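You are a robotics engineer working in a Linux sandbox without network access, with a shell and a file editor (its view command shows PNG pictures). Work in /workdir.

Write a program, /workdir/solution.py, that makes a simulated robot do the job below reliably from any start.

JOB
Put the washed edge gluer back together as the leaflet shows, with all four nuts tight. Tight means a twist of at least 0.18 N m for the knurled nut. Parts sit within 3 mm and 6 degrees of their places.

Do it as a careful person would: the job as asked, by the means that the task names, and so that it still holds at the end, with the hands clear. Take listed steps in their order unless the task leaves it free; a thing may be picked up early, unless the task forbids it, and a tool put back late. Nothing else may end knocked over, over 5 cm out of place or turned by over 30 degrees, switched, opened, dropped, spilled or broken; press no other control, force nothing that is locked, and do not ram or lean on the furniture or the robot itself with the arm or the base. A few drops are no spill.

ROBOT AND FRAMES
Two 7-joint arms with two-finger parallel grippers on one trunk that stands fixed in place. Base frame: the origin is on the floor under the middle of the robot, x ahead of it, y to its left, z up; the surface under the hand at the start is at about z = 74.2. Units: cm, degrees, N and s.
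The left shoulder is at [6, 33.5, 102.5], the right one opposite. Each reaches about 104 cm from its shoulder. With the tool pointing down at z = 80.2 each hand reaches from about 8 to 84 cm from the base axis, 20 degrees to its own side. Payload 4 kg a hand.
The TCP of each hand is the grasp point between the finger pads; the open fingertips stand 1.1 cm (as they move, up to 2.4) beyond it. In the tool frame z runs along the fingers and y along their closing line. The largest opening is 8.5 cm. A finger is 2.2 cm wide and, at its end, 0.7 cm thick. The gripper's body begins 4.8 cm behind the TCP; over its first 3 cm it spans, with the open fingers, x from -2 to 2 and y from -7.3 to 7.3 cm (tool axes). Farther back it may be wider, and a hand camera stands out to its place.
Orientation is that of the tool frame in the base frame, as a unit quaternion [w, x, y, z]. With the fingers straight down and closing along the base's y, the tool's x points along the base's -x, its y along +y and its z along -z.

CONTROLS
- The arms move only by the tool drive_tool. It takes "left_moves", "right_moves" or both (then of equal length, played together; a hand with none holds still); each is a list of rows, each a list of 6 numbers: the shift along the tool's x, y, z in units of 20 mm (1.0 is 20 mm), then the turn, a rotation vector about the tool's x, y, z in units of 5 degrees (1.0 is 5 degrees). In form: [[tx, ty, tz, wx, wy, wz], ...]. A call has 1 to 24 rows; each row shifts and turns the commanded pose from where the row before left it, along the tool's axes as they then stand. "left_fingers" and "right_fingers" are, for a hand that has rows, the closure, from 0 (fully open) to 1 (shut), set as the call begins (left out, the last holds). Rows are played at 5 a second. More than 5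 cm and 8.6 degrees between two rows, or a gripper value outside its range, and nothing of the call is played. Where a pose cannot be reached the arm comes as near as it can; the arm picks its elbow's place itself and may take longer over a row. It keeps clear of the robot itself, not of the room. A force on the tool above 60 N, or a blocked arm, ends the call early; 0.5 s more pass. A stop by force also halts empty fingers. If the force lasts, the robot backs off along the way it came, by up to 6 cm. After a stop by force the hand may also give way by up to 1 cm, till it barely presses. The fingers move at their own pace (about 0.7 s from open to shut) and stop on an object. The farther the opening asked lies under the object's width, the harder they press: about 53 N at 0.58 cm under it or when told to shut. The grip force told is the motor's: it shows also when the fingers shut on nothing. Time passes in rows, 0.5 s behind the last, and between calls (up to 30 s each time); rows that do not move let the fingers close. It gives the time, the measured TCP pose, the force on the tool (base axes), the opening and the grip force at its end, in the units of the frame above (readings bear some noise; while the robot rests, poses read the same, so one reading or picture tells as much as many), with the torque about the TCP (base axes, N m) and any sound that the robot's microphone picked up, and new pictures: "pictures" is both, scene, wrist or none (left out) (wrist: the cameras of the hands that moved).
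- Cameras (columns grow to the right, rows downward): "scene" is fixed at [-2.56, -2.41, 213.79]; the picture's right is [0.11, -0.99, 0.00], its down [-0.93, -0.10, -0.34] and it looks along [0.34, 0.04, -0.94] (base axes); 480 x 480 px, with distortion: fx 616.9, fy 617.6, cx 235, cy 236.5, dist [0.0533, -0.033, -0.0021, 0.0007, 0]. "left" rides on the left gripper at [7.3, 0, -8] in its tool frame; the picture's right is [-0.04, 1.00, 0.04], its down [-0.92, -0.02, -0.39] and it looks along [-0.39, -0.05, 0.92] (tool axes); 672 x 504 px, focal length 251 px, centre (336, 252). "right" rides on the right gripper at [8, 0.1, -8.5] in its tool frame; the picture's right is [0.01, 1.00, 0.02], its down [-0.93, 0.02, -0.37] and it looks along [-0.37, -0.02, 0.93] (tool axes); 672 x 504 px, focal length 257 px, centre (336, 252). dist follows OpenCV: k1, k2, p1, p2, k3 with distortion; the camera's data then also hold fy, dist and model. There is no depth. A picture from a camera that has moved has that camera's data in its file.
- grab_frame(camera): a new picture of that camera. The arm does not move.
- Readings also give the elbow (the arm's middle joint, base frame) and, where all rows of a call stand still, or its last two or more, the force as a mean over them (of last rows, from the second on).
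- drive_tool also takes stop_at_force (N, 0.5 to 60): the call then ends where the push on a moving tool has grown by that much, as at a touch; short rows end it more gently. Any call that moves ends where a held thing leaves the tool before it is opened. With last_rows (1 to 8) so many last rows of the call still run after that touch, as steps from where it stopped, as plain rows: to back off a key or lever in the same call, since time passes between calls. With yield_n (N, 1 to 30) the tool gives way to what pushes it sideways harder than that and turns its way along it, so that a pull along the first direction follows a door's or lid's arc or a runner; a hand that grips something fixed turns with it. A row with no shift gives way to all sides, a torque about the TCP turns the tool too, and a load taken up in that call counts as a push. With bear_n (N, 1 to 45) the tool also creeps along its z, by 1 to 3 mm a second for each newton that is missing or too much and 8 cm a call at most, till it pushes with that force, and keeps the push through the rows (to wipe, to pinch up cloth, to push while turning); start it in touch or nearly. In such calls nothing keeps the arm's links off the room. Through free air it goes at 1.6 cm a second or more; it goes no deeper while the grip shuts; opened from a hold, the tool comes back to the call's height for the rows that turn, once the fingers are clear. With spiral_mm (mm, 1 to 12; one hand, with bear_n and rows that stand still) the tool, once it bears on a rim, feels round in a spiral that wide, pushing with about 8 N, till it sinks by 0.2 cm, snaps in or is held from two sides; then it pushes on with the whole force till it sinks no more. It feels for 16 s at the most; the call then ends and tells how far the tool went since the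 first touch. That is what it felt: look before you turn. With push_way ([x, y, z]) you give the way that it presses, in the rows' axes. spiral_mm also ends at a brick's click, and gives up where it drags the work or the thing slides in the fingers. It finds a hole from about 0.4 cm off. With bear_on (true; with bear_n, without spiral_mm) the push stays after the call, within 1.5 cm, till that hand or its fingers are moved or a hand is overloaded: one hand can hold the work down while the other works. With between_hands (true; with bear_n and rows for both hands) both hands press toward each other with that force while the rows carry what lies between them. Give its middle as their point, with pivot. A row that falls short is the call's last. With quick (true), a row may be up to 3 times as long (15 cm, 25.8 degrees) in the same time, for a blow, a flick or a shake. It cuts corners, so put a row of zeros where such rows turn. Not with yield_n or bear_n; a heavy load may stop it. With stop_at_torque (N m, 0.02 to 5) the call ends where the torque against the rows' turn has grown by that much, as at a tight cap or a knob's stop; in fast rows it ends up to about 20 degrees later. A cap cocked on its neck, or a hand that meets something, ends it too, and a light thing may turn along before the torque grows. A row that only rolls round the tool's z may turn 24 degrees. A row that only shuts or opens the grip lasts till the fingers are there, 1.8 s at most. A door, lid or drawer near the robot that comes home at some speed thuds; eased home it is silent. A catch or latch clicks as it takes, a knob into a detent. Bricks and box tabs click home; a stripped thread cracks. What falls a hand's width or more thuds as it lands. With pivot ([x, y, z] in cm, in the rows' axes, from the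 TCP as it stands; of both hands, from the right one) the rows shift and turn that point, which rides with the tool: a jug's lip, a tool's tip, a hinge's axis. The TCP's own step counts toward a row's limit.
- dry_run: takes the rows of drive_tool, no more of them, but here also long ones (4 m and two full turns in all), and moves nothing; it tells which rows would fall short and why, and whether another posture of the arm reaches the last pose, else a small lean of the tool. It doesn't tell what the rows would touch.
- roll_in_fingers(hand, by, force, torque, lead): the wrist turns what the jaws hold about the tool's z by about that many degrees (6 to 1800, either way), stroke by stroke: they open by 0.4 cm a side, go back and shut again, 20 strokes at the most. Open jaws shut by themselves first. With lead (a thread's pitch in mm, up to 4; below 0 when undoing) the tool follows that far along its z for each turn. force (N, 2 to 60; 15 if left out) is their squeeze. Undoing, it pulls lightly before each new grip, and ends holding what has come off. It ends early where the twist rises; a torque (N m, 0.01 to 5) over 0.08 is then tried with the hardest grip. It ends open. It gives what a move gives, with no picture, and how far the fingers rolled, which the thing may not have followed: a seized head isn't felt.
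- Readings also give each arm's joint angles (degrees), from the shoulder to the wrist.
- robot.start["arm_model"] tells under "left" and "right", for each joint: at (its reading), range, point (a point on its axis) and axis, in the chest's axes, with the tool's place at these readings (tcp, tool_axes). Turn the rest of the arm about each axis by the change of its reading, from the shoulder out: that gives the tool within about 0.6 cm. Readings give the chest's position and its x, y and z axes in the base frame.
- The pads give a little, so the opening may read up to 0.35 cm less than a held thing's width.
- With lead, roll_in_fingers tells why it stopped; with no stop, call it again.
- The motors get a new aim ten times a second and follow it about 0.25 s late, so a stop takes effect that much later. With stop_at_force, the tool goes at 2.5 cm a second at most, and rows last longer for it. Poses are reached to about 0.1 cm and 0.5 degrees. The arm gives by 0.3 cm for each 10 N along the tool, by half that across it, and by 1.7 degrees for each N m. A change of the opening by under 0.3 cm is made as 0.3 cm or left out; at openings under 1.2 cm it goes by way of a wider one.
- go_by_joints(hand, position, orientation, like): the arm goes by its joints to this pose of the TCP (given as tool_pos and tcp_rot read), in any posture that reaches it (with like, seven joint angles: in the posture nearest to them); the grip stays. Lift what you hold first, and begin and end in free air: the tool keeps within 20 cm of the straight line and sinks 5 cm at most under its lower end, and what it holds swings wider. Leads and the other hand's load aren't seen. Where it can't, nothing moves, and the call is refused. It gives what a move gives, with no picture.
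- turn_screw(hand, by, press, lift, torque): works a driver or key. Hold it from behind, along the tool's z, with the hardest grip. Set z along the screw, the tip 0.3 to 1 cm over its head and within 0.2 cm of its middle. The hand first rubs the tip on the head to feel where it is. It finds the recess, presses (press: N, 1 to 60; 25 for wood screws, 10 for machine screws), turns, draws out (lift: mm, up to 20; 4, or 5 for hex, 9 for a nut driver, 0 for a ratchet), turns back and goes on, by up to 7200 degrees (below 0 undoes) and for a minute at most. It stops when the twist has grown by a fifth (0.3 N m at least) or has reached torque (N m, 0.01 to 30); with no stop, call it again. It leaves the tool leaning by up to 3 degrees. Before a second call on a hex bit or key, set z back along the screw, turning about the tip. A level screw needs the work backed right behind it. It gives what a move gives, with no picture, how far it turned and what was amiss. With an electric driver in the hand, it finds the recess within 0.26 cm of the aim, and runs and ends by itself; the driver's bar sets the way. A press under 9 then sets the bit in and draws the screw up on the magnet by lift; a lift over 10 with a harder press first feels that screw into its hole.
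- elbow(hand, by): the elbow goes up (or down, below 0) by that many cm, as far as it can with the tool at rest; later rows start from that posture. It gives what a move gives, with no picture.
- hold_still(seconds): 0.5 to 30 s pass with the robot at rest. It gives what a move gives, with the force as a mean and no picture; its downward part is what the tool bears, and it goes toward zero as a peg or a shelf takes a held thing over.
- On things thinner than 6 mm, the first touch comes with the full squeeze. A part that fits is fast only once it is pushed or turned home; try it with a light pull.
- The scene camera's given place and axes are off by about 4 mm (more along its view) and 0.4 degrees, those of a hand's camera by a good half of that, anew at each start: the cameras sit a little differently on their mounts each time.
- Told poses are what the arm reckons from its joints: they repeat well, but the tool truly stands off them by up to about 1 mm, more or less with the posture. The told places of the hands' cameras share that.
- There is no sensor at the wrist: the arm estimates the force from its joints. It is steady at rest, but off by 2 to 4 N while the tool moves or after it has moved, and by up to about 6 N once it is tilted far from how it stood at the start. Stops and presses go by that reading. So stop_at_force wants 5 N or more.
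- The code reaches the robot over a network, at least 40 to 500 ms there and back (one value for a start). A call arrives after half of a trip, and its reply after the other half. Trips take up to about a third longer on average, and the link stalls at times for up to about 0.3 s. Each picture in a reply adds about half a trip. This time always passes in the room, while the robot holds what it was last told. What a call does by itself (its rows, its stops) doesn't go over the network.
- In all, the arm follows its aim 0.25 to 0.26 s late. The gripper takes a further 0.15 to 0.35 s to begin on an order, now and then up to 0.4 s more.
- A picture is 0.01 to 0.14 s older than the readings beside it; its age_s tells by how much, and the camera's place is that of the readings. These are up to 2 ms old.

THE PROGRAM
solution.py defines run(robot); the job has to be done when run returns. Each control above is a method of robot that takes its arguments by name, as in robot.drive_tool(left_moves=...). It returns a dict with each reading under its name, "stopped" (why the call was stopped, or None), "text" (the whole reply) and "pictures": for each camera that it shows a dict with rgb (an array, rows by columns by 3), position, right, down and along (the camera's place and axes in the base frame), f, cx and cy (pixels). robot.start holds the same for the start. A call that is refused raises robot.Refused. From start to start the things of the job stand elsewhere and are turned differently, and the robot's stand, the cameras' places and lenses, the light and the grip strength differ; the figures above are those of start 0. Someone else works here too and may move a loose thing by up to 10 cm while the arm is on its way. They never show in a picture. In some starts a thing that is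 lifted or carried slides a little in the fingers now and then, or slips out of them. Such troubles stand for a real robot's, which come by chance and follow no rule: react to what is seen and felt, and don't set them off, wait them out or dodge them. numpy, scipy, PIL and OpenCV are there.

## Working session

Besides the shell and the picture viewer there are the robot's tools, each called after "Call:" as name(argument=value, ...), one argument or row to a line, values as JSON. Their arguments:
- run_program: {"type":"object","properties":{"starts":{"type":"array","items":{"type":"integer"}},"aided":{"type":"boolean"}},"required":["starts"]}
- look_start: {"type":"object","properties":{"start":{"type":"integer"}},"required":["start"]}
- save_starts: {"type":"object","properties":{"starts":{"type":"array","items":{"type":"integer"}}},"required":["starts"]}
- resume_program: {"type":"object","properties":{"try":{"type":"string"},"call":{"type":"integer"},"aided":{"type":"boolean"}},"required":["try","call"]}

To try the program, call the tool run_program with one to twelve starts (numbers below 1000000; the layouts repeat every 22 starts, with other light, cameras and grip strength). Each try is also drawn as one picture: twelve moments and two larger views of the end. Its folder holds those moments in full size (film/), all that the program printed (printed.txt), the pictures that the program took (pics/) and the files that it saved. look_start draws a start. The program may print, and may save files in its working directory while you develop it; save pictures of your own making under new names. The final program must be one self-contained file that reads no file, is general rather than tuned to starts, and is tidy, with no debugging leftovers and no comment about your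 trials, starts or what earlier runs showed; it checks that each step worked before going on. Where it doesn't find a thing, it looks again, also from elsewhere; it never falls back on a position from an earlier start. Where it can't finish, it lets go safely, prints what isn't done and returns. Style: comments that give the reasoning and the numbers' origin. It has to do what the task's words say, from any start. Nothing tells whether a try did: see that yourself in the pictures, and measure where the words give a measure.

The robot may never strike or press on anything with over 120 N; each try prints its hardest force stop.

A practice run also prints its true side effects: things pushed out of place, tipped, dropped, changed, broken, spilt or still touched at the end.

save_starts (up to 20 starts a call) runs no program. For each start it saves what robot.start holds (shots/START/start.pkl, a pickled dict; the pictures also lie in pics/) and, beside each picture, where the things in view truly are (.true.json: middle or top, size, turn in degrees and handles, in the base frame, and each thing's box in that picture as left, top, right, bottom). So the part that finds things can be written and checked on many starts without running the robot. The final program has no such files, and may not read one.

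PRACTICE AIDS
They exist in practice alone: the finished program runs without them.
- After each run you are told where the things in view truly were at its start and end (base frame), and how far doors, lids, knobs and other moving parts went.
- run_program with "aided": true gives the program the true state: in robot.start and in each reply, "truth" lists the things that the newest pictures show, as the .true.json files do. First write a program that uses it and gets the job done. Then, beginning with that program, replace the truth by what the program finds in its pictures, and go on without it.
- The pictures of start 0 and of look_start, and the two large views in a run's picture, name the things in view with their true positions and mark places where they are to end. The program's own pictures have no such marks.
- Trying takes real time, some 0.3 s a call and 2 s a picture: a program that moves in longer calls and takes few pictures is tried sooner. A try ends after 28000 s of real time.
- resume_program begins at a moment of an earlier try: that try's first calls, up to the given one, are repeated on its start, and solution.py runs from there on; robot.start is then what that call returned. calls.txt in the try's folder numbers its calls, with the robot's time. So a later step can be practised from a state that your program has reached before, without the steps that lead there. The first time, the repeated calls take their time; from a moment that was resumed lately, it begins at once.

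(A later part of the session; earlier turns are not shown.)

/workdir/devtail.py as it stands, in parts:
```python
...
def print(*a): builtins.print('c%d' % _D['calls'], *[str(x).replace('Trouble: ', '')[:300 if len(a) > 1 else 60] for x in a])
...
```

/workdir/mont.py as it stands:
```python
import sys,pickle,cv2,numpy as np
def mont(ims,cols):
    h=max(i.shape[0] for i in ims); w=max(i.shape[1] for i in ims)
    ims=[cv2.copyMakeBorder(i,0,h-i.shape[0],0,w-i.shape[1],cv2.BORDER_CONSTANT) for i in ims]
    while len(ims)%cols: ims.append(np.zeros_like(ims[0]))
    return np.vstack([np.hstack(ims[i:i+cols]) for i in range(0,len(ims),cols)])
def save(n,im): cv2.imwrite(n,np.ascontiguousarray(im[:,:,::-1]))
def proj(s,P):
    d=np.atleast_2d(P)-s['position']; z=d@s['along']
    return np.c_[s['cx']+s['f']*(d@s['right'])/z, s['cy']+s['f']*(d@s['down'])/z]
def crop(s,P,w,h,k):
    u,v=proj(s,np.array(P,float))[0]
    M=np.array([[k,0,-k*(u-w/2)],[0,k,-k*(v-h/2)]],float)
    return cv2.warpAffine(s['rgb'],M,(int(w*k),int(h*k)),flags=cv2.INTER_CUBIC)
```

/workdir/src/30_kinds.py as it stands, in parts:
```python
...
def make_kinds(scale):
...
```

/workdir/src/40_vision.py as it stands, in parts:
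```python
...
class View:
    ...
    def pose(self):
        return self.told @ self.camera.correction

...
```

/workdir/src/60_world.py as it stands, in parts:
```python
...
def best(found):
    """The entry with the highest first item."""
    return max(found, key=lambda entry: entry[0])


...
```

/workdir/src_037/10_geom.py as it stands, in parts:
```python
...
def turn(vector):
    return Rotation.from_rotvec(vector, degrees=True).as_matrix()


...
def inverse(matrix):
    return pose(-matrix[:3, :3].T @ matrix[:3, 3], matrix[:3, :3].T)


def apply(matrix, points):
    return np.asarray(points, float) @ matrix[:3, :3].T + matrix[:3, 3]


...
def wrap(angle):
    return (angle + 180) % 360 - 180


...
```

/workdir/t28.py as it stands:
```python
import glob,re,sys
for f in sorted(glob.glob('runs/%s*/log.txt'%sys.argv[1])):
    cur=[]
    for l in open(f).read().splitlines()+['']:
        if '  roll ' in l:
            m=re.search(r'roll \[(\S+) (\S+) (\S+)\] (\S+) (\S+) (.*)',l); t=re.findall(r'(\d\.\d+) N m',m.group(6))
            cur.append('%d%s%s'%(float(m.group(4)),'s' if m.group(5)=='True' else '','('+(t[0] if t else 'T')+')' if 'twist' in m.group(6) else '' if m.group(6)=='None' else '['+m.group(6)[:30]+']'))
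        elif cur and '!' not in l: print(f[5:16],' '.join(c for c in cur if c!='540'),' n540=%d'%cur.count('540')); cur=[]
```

View /workdir/runs/040_start96/film.png

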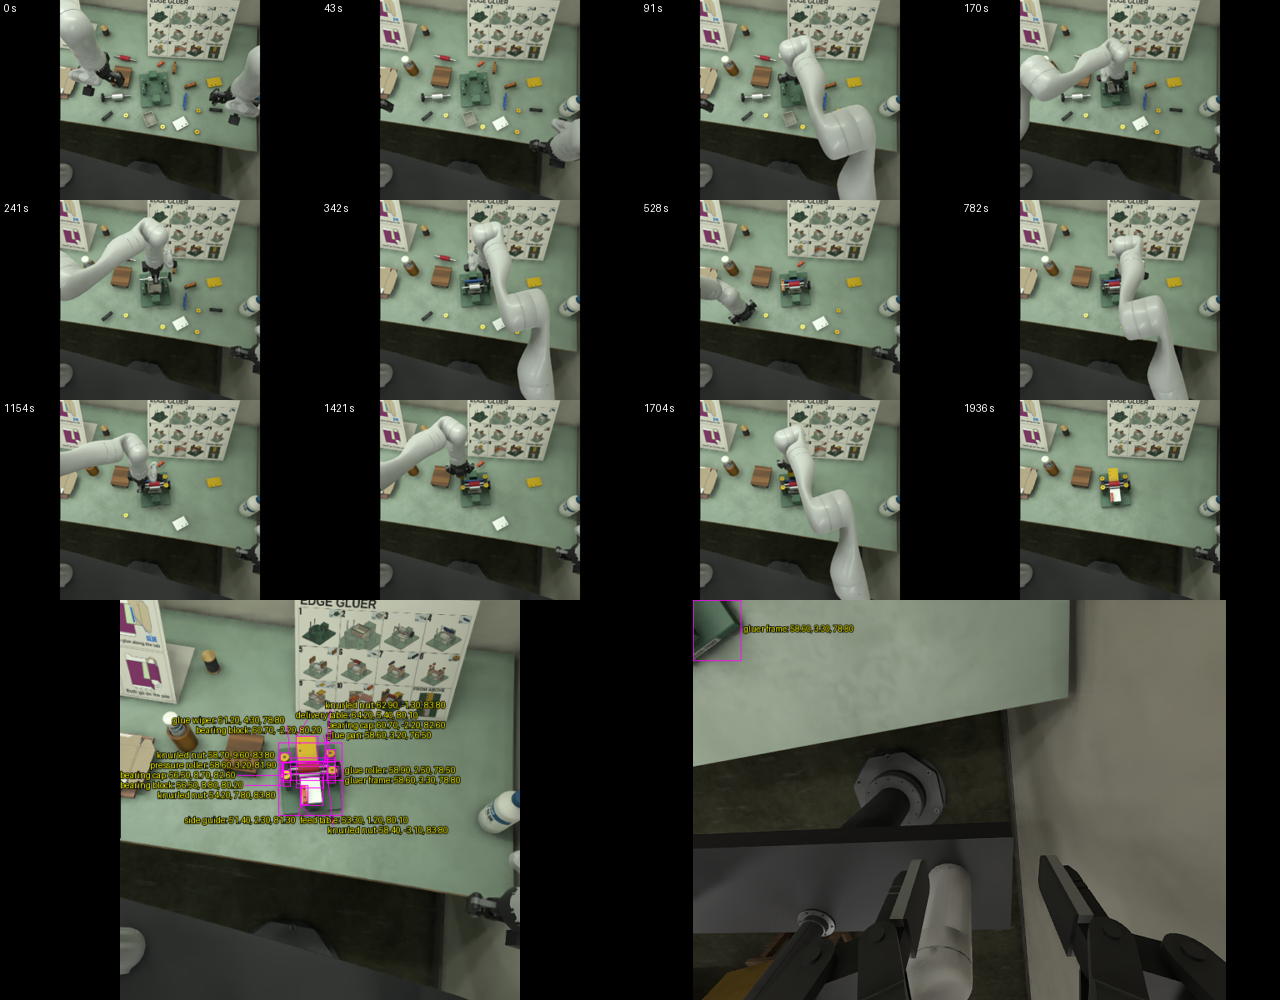

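```bash
cd /workdir && cat > t40.py <<'EOF'
import numpy as np, solution as S
N=['glue pan','glue roller','pressure roller','bearing block','bearing cap','bearing block','bearing cap','glue wiper','feed table','delivery table','side guide']+['knurled nut']*4
D={
88:"44.2 2.6 79.5 -95;44.2 2.5 77.0 85;44.2 1.9 79.1 -95;44.2 2.6 82.7 85;43.8 -3.4 80.9 85;43.7 -3.5 83.4 85;44.8 8.7 80.9 85;44.8 8.6 83.4 85;47.2 2.4 79.4 -95;38.3 3.1 80.8 -94;50.6 2.1 80.8 -94;37.1 5.0 82.1 85;46.2 -3.7 84.6 0;47.2 8.4 84.6 0;42.2 8.9 84.6 0;41.2 -3.3 84.6 0",
89:"49.7 0 79.0 -77;49.7 0 76.5 103;49.9 -0.7 78.6 -77;49.8 0 82.1 -77;51.1 -5.9 80.4 103;48.4 5.9 82.8 103;48.3 5.9 80.4 -77;51.1 -5.9 82.8 -77;52.6 0.7 78.9 -77;44.0 -1.4 80.3 -76;55.8 1.4 80.3 -77;42.3 0.1 81.5 -76;50.7 6.5 84.1 0;48.7 -6.5 84.1 0;45.9 5.3 84.1 0;53.5 -5.3 84.1 0",
90:"46.3 -1.1 79.6 -79;46.3 -1.2 77.1 101;46.4 -1.9 79.2 -79;46.3 -1.1 82.8 101;45.2 4.9 81.0 -79;45.2 4.8 83.5 -79;47.4 -7.1 81.0 -80;47.4 -7.1 83.5 -79;49.2 -0.6 79.6 -79;40.4 -2.3 80.9 -79;52.5 0 80.9 -79;38.8 -0.7 82.2 -79;49.9 -6.7 84.8 0;47.6 5.3 84.8 0;42.7 4.4 84.8 0;44.9 -7.6 84.8 0",
91:"57.4 2.1 79.6 -99;57.4 2.1 77.2 -100;57.3 1.5 79.3 -99;57.4 2.1 82.7 -99;56.5 -3.7 81.0 -99;56.4 -3.7 83.4 81;58.3 8.0 81.0 -99;58.3 7.9 83.4 -99;60.2 1.7 79.6 -99;51.6 3.1 80.9 -100;63.4 1.1 80.9 -100;50.7 5.0 82.1 81;60.7 7.6 84.6 0;55.9 8.4 84.6 0;54.0 -3.3 84.6 0;58.8 -4.1 84.6 0",
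92:"51.7 -2.0 79.2 -86;51.7 -2.0 76.8 94;51.7 -2.7 78.8 -86;51.7 -2.0 82.4 -86;52.1 -8.1 80.7 94;52.1 -8.0 83.1 94;51.3 4.2 80.7 -86;51.3 4.2 83.1 -86;54.6 -1.7 79.2 -86;45.7 -2.3 80.5 -86;58.0 -1.5 80.5 -86;44.2 -0.6 81.8 94;54.6 -7.9 84.4 0;49.6 -8.2 84.4 0;48.7 4.0 84.4 0;53.8 4.3 84.4 0",
93:"56.9 3.4 79.3 -83;56.9 3.4 77.0 98;57.0 2.7 79.0 -83;56.9 3.4 82.4 -83;56.2 9.2 80.7 -83;57.6 -2.4 83.1 96;57.6 -2.5 80.7 -83;56.1 9.3 83.1 -83;59.8 3.7 79.3 -83;51.1 2.7 80.6 -83;63.0 4.2 80.6 -83;49.7 4.4 81.8 -83;53.8 8.9 84.3 0;60.0 -2.2 84.3 0;58.6 9.5 84.3 0;55.2 -2.8 84.3 0",
94:"58.1 -8.7 79.3 -110;58.1 -8.7 76.8 -110;57.8 -9.4 78.9 -110;58.1 -8.8 82.5 70;56.0 -14.4 80.7 -110;56.0 -14.5 83.2 -110;60.2 -3.0 80.7 70;60.2 -3.0 83.2 69;60.9 -9.8 79.2 -110;52.5 -6.6 80.6 -110;64.1 -11.0 80.6 -111;51.9 -4.4 81.8 -110;58.3 -15.3 84.4 0;53.6 -13.6 84.4 0;62.6 -3.9 84.4 0;57.9 -2.1 84.4 0",
95:"59.6 3.4 78.3 15;59.7 3.4 75.9 14;60.3 3.6 78.0 15;59.6 3.3 81.5 15;53.8 1.9 79.8 15;53.8 1.8 82.2 15;65.5 4.9 79.8 15;65.4 4.9 82.2 15;58.9 6.3 78.3 15;61.2 -2.3 79.7 15;58.0 9.5 79.7 15;59.7 -4.1 80.9 15;64.9 7.4 83.5 0;66.1 2.5 83.5 0;53.1 4.3 83.5 0;54.4 -0.6 83.5 0",
96:"58.6 3.3 78.8 -69;58.6 3.2 76.5 111;58.9 2.5 78.5 -69;58.6 3.2 81.9 -69;60.7 -2.2 80.2 -69;56.5 8.7 82.6 111;56.5 8.8 80.2 111;60.7 -2.2 82.6 -69;61.2 4.3 78.8 -69;53.3 1.2 80.1 -69;64.2 5.4 80.1 -69;51.4 2.3 81.3 111;62.9 -1.3 83.8 0;58.7 9.6 83.8 0;54.2 7.8 83.8 0;58.4 -3.1 83.8 0",
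97:"59.7 -3.0 78.4 118;59.6 -3.0 75.9 -63;59.3 -2.4 78.0 118;59.7 -3.0 81.5 -63;56.8 2.3 79.8 -62;56.9 2.3 82.2 -63;62.5 -8.4 79.8 -62;62.4 -8.4 82.2 -63;57.0 -4.4 78.3 118;64.9 -0.3 79.7 118;54.2 -6.0 79.7 118;66.9 -1.3 80.9 -62;64.7 -7.2 83.5 0;54.6 1.1 83.5 0;59.0 3.4 83.5 0;60.3 -9.5 83.5 0"}
K={k.name:k for k in S.make_kinds(1.0)}
for st,t in D.items():
    a=np.array([r.split() for r in t.split(';')],float); f=a[0]; best=None
    for s in np.arange(.9,1.01,.005):
        F=S.pose((f[0],f[1],f[2]-5.43*s),S.turn(f[3]*S.Z)); e=[]
        for n,r in zip(N,a[1:]):
            c=S.apply(S.inverse(F),r[:3])-np.array({'glue roller':(.75,0,0),'glue wiper':(0,-.295,0)}.get(n,(0,0,0)))*s
            e.append(np.linalg.norm(c-K[n].seats*s,axis=1).min())
        if best is None or np.sum(np.square(e))<best[0]: best=(np.sum(np.square(e)),s,e)
    y=[abs((r[3]-f[3]+90)%180-90 if len(K[n].same)>1 else S.wrap(r[3]-f[3])) for n,r in zip(N[:11],a[1:])]
    print(st,'scale %.3f worst %.1f mm (%s), worst yaw %.0f'%(best[1],10*max(best[2]),N[int(np.argmax(best[2]))],max(y)))
EOF
python t40.py; python t28.py 040; for s in 88 95 96; do echo == $s; grep -n -i "left the tool\|thud\|crack\|blocked" runs/040_start$s/calls.txt | cut -c1-220; done; echo all; grep -c -i "thud\|crack\|blocked" runs/040_start*/calls.txt; head -5 runs/040_start88/calls.txt | cut -c1-200
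```

```text
88 scale 0.965 worst 1.4 mm (bearing block), worst yaw 1
89 scale 0.960 worst 1.4 mm (feed table), worst yaw 1
90 scale 0.970 worst 1.7 mm (delivery table), worst yaw 1
91 scale 0.940 worst 1.7 mm (delivery table), worst yaw 1
92 scale 0.975 worst 1.5 mm (delivery table), worst yaw 0
93 scale 0.940 worst 1.4 mm (glue pan), worst yaw 1
94 scale 0.970 worst 1.2 mm (delivery table), worst yaw 1
95 scale 0.965 worst 1.9 mm (feed table), worst yaw 1
96 scale 0.930 worst 2.0 mm (delivery table), worst yaw 0
97 scale 0.955 worst 1.5 mm (bearing cap), worst yaw 1
== 88
== 95
== 96
all
runs/040_start88/calls.txt:0
runs/040_start89/calls.txt:0
runs/040_start90/calls.txt:0
runs/040_start91/calls.txt:0
runs/040_start92/calls.txt:0
runs/040_start93/calls.txt:0
runs/040_start94/calls.txt:0
runs/040_start95/calls.txt:0
runs/040_start96/calls.txt:0
runs/040_start97/calls.txt:0
1 8.0 s go_by_joints
2 16.9 s go_by_joints
3 17.0 s grab_frame
4 19.0 s go_by_joints
5 19.1 s grab_frame
```

```bash
cd /workdir && python - <<'EOF'
import glob
from PIL import Image, ImageDraw
W=Image.new('RGB',(5*384,2*384))
for i,d in enumerate(sorted(glob.glob('runs/040_start*'))):
    im=Image.open(sorted(glob.glob(d+'/film/*.png'))[-1]).convert('RGB'); w,h=im.size
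    im=im.crop((int(w*.2),int(h*.17),int(w*.8),int(h*.77))).resize((384,384),Image.LANCZOS)
    ImageDraw.Draw(im).text((4,4),d[-2:],fill='red'); W.paste(im,(i%5*384,i//5*384))
W.save('v/end040.png')
EOF
ls runs/040_start96/pics | wc -l
```

```text
214
```

View /workdir/v/end040.png

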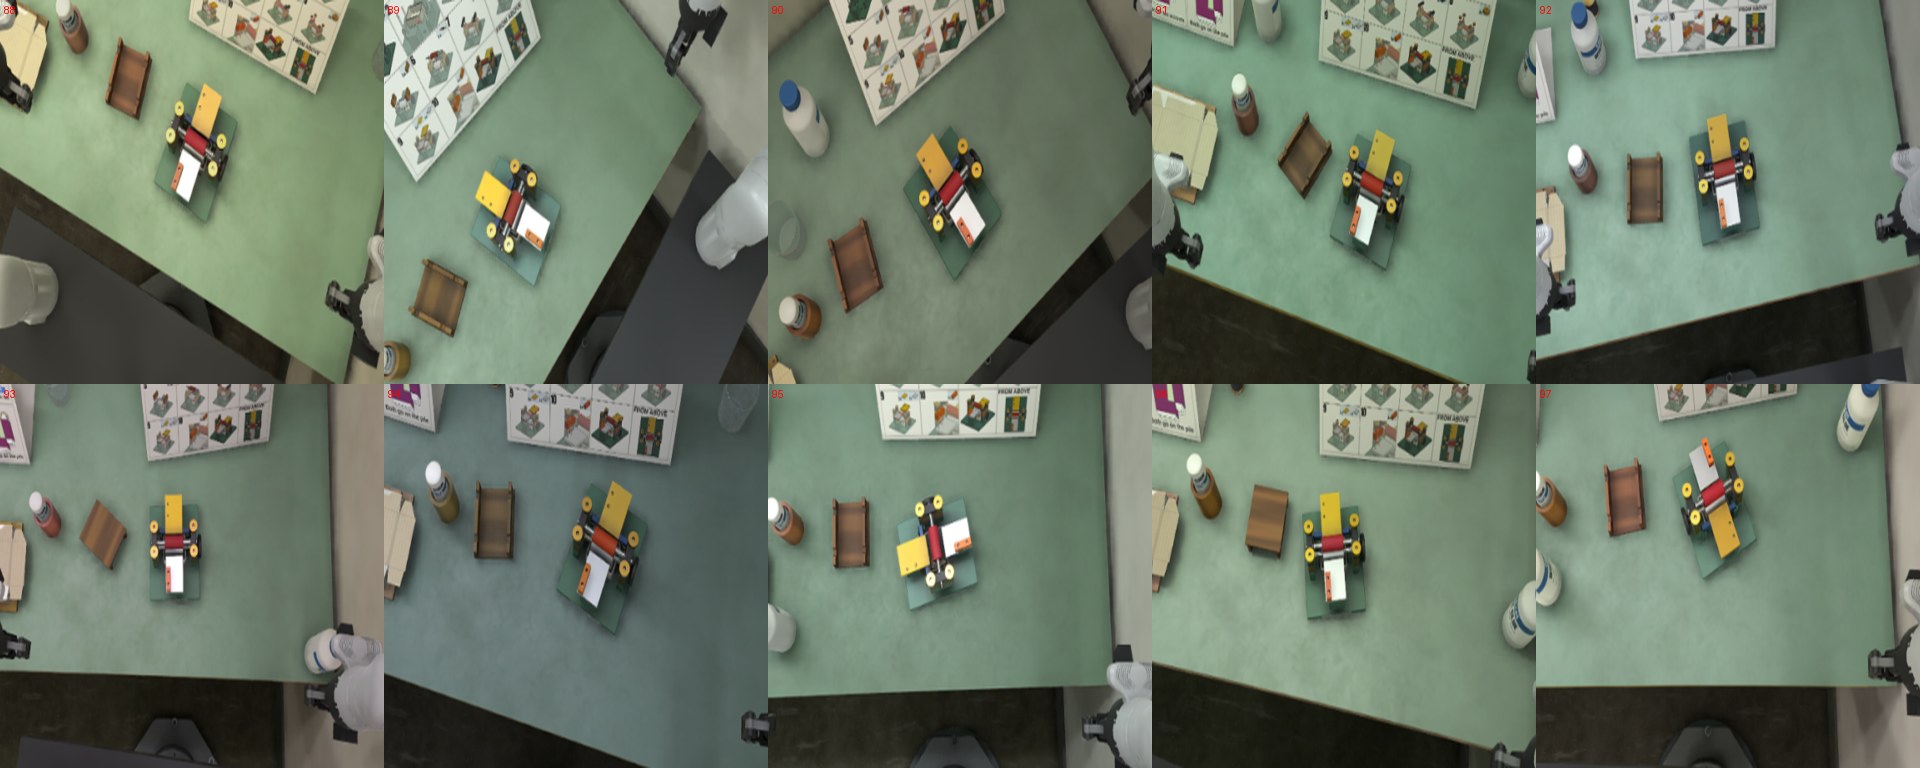

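```bash
cd /workdir && cmp solution.py runs/040_start88/solution.py && echo "solution.py = version of run 040"; grep -n "def tighten" -A32 solution.py; grep -n "TIGHT\|four nuts are tight" solution.py; cat pv.py; python - <<'EOF'
import glob
for d in sorted(glob.glob('runs/040_start*')):
    L=[l.split() for l in open(d+'/calls.txt')]
    r=[int(l[0]) for l in L if 'roll_in_fingers' in l]
    print(d[-2:],len(L),'rolls',r[0],r[-1],len(r),'after',len(L)-r[-1])
EOF
```

```text
solution.py = version of run 040
1714:            print("The gluer is put together and its four nuts are tight.")
"""pv.py RUN call.. : pictures taken at these calls (nearest grab_frame), clean runs"""
import sys,cv2,glob
from mont import mont
def pics(run):
    calls=[int(l.split()[0]) for l in open(f'runs/{run}/calls.txt') if 'grab_frame' in l]
    fs=sorted([f for f in glob.glob(f'runs/{run}/pics/*.png') if '/000_' not in f],key=lambda f:int(f.split('/')[-1].split('_')[0]))
    assert len(calls)==len(fs); return dict(zip(calls,fs))
if __name__=='__main__':
    ims=[]
    for a in sys.argv[1:]:
        if 'start' in a: P=pics(a); continue
        c=min(P,key=lambda c:abs(c-int(a))); im=cv2.imread(P[c]); cv2.putText(im,str(c),(5,20),0,.7,(0,0,255),2); ims.append(im)
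    cv2.imwrite('v/c.png',mont(ims,min(len(ims),3 if len(ims)!=4 else 2)))
88 462 rolls 293 395 20 after 67
89 408 rolls 228 339 24 after 69
90 397 rolls 226 329 20 after 68
91 432 rolls 226 363 20 after 69
92 397 rolls 228 331 20 after 66
93 434 rolls 228 330 20 after 104
94 403 rolls 228 337 24 after 66
95 528 rolls 294 452 20 after 76
96 449 rolls 238 348 24 after 101
97 401 rolls 226 333 22 after 68
```

```bash
cd /workdir && sed -n '/^class Job/,$p' solution.py | tail -215; ls runs/040_start96/pics | grep png | tr '\n' ' '
```

```text
            if self.still_holds():
                arm.move((grip, FEEL), stop_at_force=TUG)
                self.let_go(transfer)
            raise Trouble(f"the {transfer.part.kind.name} did not come up")

    def still_holds(self):
        """Whether a part is still between the fingers, which shut fully once it has slipped out."""
        if self.held:
            arm, part = self.held.arm, self.held.part
            arm.drive(np.zeros((3, 6)))
            if arm.width < 0.5:
                part.lose(arm.tool @ inverse(self.held.hold))
                self.held = None
        return self.held is not None

    @staticmethod
    def held_pose(transfer, view, spread):
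        """The pose of the part between the fingers, or None if it is not there."""
        arm, shape = transfer.arm, transfer.part.kind.shape
        expected, pads, found = arm.tool @ inverse(transfer.hold), arm.tool @ pose(1.5 * Z), []
        # One picture tells depth poorly, so a shift in it is read as a slide along the fingers,
        # which a touch makes good anyway, unless a slide across them fits clearly better.
        tight, loose = [0.02, 0.04, 0.1, 0.2, 0.4, 0.4], [0.2, 0.05, 0.2, 0.3, 3, 0.5]
        for wide, narrow, doubt in ((0, tight, 0), ([0, 0, spread[2], 0, 0, 0], tight, 0.05), (spread, loose, 0.15)):
            where = fit(shape, search(shape, expected, [view], wide, axes=pads), [view], narrow, axes=pads)
            found.append((edge_support(shape, where, [view]) - doubt, where))
        where = best(found)[1]
        return where if abs(arm.width - transfer.width) < 0.35 and likeness(shape, where, [view]) > 0.4 else None

    def set_down(self, transfer):
        """Lowers the held part onto the bench and lets go."""
        arm, tool = transfer.arm, transfer.goal @ transfer.hold
        self.go(arm, raised(tool, LOOK_RISE))
        arm.move((raised(tool, 0.5), FEEL), (raised(tool, -1.2), CREEP), stop_at_force=TOUCH)
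        self.let_go(transfer)

    def let_go(self, transfer):
        arm = transfer.arm
        arm.set_fingers(max(arm.width, transfer.width) + RELEASE_GAP)
        transfer.part.lose(arm.tool @ inverse(transfer.hold))
        self.held = None
        arm.move((backed(arm.tool, 3), FEEL), (arm.nearest(raised(backed(arm.tool, 3), LOOK_RISE - 3)), 2 * SLOW))

    def free_hands(self):
        """After trouble: sets down on bare bench what is still held, and lifts the hands."""
        if self.still_holds():
            world, transfer, arm, part = self.world, self.held, self.held.arm, self.held.part
            if arm.tool[2, 3] < self.high - 12:
                self.lift(transfer)
            places = [place @ part.kind.rests()[0] for place in world.bare_places(part)] + [transfer.start]
            goal = cheapest_way(world, part, arm, places, transfer.hold, transfer.width + RELEASE_GAP, LOOK_RISE)[1]
            transfer.goal = transfer.start if goal is None else goal
            self.set_down(transfer)
        for arm in self.arms:
            arm.rise(self.high)

    # Fitting a part

    def aim(self, transfer):
        """The tool's pose that seats the held part. One picture gives both part and frame, so its errors cancel."""
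        arm, kind, view = transfer.arm, transfer.part.kind, transfer.arm.look()
        # The flat pads leave the part free only to slide between them and to turn about their normal.
        held = self.held_pose(transfer, view, [1.2, 0, 1.0, 0, 18, 0])
        if held is None or kind.screws and angle_between(held[:3, 2], -arm.tool[:3, 2]) > 5:
            raise Trouble(f"the {kind.name} has slipped")
        transfer.hold = inverse(held) @ arm.tool
        frame = self.world.frame_as_seen([view], [(kind.shape, held)])
        if frame is None:
            self.free_hands()
            self.survey()
            raise Trouble("the gluer has been moved")
        return frame @ transfer.seat @ transfer.hold

    def seat(self, transfer):
        """Brings the held part into its seat; a nut is screwed on."""
        arm, kind = transfer.arm, transfer.part.kind
        enter = self.start_thread if kind.screws else self.lower
        self.go(arm, raised(transfer.goal @ transfer.hold, kind.hover))
        for _ in range(3):
            home = self.aim(transfer)
            # The hand halts just short: the next move starts from the measured pose and makes good what this missed.
            approach = (raised(home, kind.hover - 0.5), FEEL), (raised(home, kind.entry + 0.8), FEEL)
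            if arm.move(*approach, stop_at_force=TOUCH) and enter(arm, home, kind.entry):
                if kind.screws:
                    self.screw_on(transfer, home)
                return
            self.lift(transfer, kind.hover - (arm.tool - home)[2, 3])
        raise Trouble(f"the {kind.name} does not go into its seat")

    @staticmethod
    def lower(arm, home, entry):
        """Lowers the held part by feel, slowest where it enters and where it lands. Tells whether it got home."""
        arm.move((raised(home, entry + 0.3), FEEL), (raised(home, max(entry - 1.5, 0.4)), CREEP),
                 (raised(home, 0.4), FEEL), (raised(home, -0.3), CREEP), stop_at_force=TOUCH)
        # A part may catch more than once: on a stud's tip, and on its shank 1 cm farther down.
        highest = entry + 0.5
        while 0.35 < (arm.tool - home)[2, 3] < highest:
            highest = (arm.tool - home)[2, 3] - 0.5
            arm.feel_in()
        # Sideways the arm gives and the holes have play, by less than 0.5 cm in all.
        return (arm.tool - home)[2, 3] < 0.35 and np.linalg.norm((arm.tool - home)[:2, 3]) < 0.5

    @staticmethod
    def start_thread(arm, home, entry):
        """Starts the held nut on its stud with a light push and a turn. Tells whether a light pull finds it caught."""
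        # The thread draws the nut in by 2 mm as it catches; a hand that stopped at the touch would pluck it off again.
        pressed = raised(home, entry - 0.4)
        arm.move((raised(home, entry + 0.3), FEEL), (pressed, FEEL), (pressed @ spun(FIRST_TURN * Z), FEEL))
        started = arm.tool
        # The first of this rise takes the push off, and the last 3.5 mm pull with 11 N.
        arm.move((raised(started, (started - pressed)[2, 3] + 0.35), FEEL))
        return (arm.tool - started)[2, 3] < 0.17 and arm.move((raised(arm.tool, -0.4), FEEL))

    def screw_on(self, transfer, home):
        """Runs the nut down and tightens it."""
        arm, stops, snug = transfer.arm, 0, False
        # The thread is 6 to 7 turns long. The last twist is twice the 0.18 N m asked for, since the
        # torque reading is off by up to 0.15 N m; slick pads may slip short of that, so three stops do as well.
        for _ in range(14):
            arm.reading = self.robot.roll_in_fingers(hand=arm.hand, lead=THREAD_PITCH * self.world.scale,
                                                     by=90 if snug else 540, torque=0.38 if snug else 0.25)
            why = arm.reading["stopped"] or ""
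            stops += "twist" in why
            if "twist" in why and (snug or stops == 3):
                return
            if "nothing" in why:
                break
            snug = "twist" in why
            # The hand creeps as it rolls, so the open fingers are set back onto the stud's axis, deep round the nut.
            on_axis = tool_down(home[:3, 3] + (0.05 if snug else 0.15) * Z, heading(arm.tool[:3, 0]))
            arm.move((on_axis, CREEP), stop_at_force=TOUCH)
        self.let_go(transfer)
        raise Trouble("a nut did not come tight")

    def check(self, transfer):
        """Counts the part as fitted only if pictures show it in its seat."""
        world, arm, part, kind = self.world, transfer.arm, transfer.part, transfer.part.kind
        views = [arm.look()]
        arm.move((arm.nearest(raised(arm.tool @ pose(-12 * X), self.high - arm.tool[2, 3])), FAST))
        views.append(arm.look())
        for closer in (False, True):
            views += self.frame_views(arm) if closer else []
            frame = world.frame_as_seen(views)
            if frame is None:
                views, frame = nearest_views(self.survey(), world.frame[:3, 3], 6), world.frame
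            home, others = frame @ transfer.seat, [(frame_shape(world.scale), frame)] + world.fitted(frame)
            where = fit(kind.shape, home, views, kind.free([0.3, 0.3, 0.3, 3, 3, 3]), (8, 6, 4, 3, 2, 2), others, home)
            # A slim part's turn about its length is hard to see, so the corners stand in for the angle.
            corners = np.linalg.norm(apply(where - home, kind.shape.points), axis=1).max()
            if gap(where, home)[0] < 0.27 and corners < 0.5 and likeness(kind.shape, where, views, others) > 0.55:
                part.seat = transfer.seat
                return
        score, where = locate(kind.shape, where, views, kind.free([1.5, 1.5, 1.5, 10, 10, 10]), others, home)
        part.pose = where if score > SURE else None
        raise Trouble(f"the {kind.name} does not sit right")

    def fit_part(self, part):
        """One try at the part. Tells whether it is fitted now, and not only laid ready for that."""
        if part.pose is None:
            self.look_for(part)
        transfer = next_transfer(self.world, self.arms, part)
        self.grip(transfer)
        if transfer.threaded:
            self.screw_on(transfer, raised(transfer.arm.tool, (transfer.goal - transfer.start)[2, 3]))
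        else:
            self.lift(transfer)
            if transfer.seat is None:
                self.set_down(transfer)
                return False
            self.seat(transfer)
        self.let_go(transfer)
        self.check(transfer)
        return True

    def persist(self, step, tries):
        """Repeats a step, each time with free hands, till it tells that it has worked."""
        for _ in range(tries):
            try:
                self.free_hands()
                if step():
                    return True
            except (Trouble, self.robot.Refused) as trouble:
                print(f"Trouble: {trouble}")
        return False

    def assemble(self):
        """Fits the parts in the leaflet's order, up to the first one that cannot be fitted."""
        if self.persist(self.survey, 3):
            for part in self.world.parts:
                if not self.persist(functools.partial(self.fit_part, part), self.TRIES):
                    return

    def finish(self):
        """Lets go of what is still held, clears the hands and tells what is left undone."""
        if not self.persist(lambda: True, 3) and self.still_holds():
            # With no way to a bare spot, the part goes straight down till it rests on something.
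            self.held.arm.move((raised(self.held.arm.tool, -30), FEEL), stop_at_force=TOUCH)
            self.let_go(self.held)
        for arm in self.arms:
            self.persist(functools.partial(self.park, arm), 2)
        missing = [part.kind.name for part in self.world.parts if part.seat is None]
        if not self.world.parts:
            print("Not done: the gluer was not found, so nothing is fitted.")
        elif missing:
            print(f"Not done: still to be fitted are {', '.join(missing)}.")
        else:
            print("The gluer is put together and its four nuts are tight.")


def run(robot):
    job = Job(robot)
    try:
        job.assemble()
    finally:
        job.finish()
000_left.png 000_right.png 000_scene.png 005_right.png 007_right.png 009_right.png 012_right.png 014_right.png 017_right.png 019_left.png 021_left.png 024_left.png 026_left.png 028_left.png 031_left.png 035_left.png 038_left.png 041_left.png 048_right.png 051_right.png 054_right.png 062_left.png 067_left.png 073_left.png 079_left.png 082_left.png 085_left.png 088_left.png 090_left.png 097_left.png 101_left.png 108_left.png 114_left.png 116_left.png 121_left.png 125_left.png 131_left.png 138_left.png 140_left.png 146_right.png 150_right.png 156_right.png 162_right.png 165_right.png 169_right.png 173_right.png 179_right.png 186_right.png 188_right.png 194_left.png 198_left.png 203_left.png 209_left.png 211_left.png 216_right.png 221_right.png 226_right.png 233_right.png 235_right.png 240_left.png 245_left.png 250_left.png 256_left.png 258_left.png 263_right.png 267_right.png 273_right.png 296_right.png 298_right.png 302_right.png 306_right.png 311_right.png 332_right.png 334_right.png 339_left.png 343_left.png 348_left.png 369_left.png 371_left.png 375_left.png 379_left.png 385_left.png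 405_left.png 407_left.png 412_right.png 416_right.png 422_right.png 427_right.png 429_right.png 434_right.png 438_right.png 444_right.png 446_right.png 448_right.png 452_right.png 457_right.png 461_right.png 466_right.png 470_right.png 475_right.png 480_right.png 482_right.png 488_left.png 492_left.png 497_left.png 502_left.png 504_left.png 
```

```bash
cd /workdir && python - <<'EOF'
import cv2
from mont import mont
ims=[]
for n in ('434_right','438_right','444_right','452_right','466_right','480_right','062_left','067_left','073_left'):
    im=cv2.imread(f'runs/040_start96/pics/{n}.png'); cv2.putText(im,n,(5,24),0,.8,(0,0,255),2); ims.append(cv2.resize(im,(504,378)))
cv2.imwrite('v/drop96.png',mont(ims[:6],3))
EOF
```

```text
(no output)
```

View /workdir/v/drop96.png

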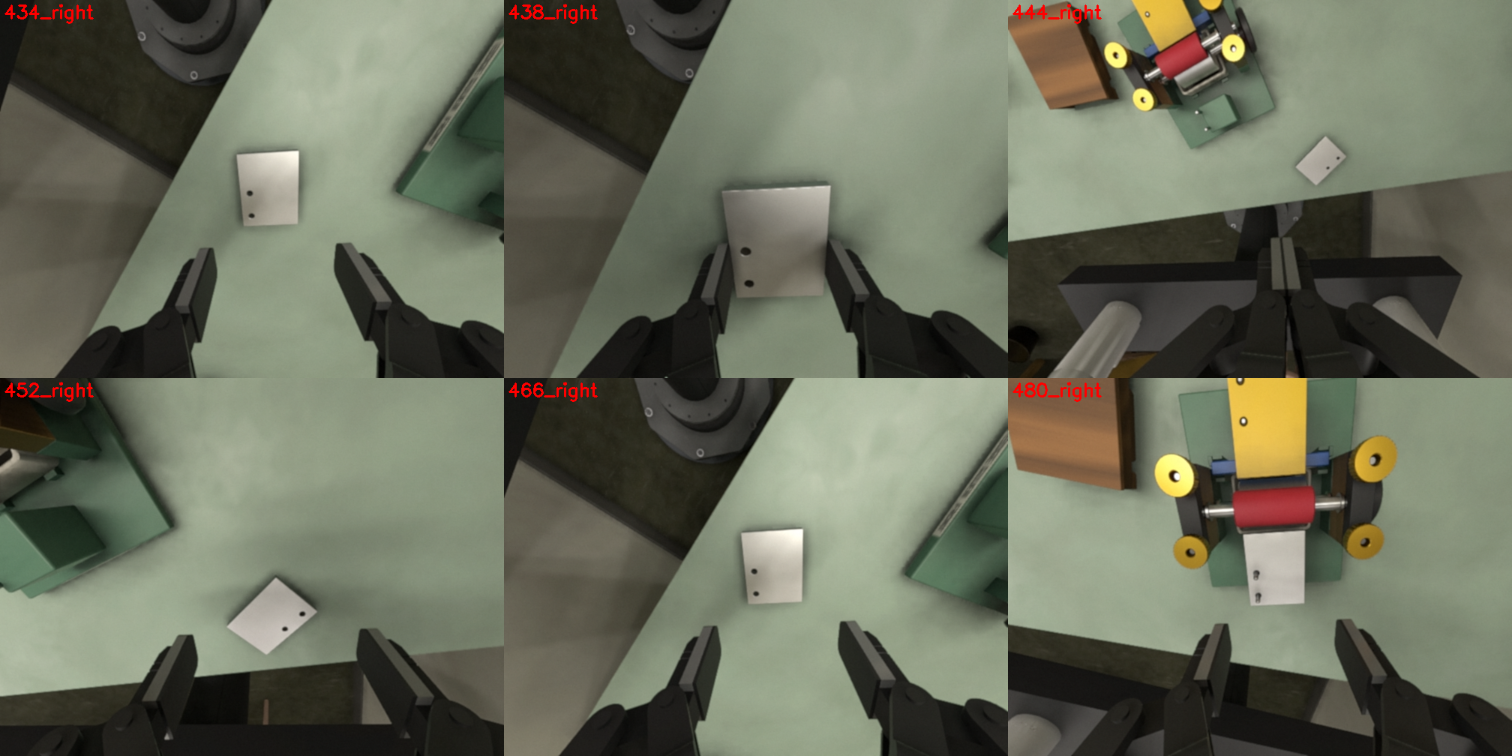

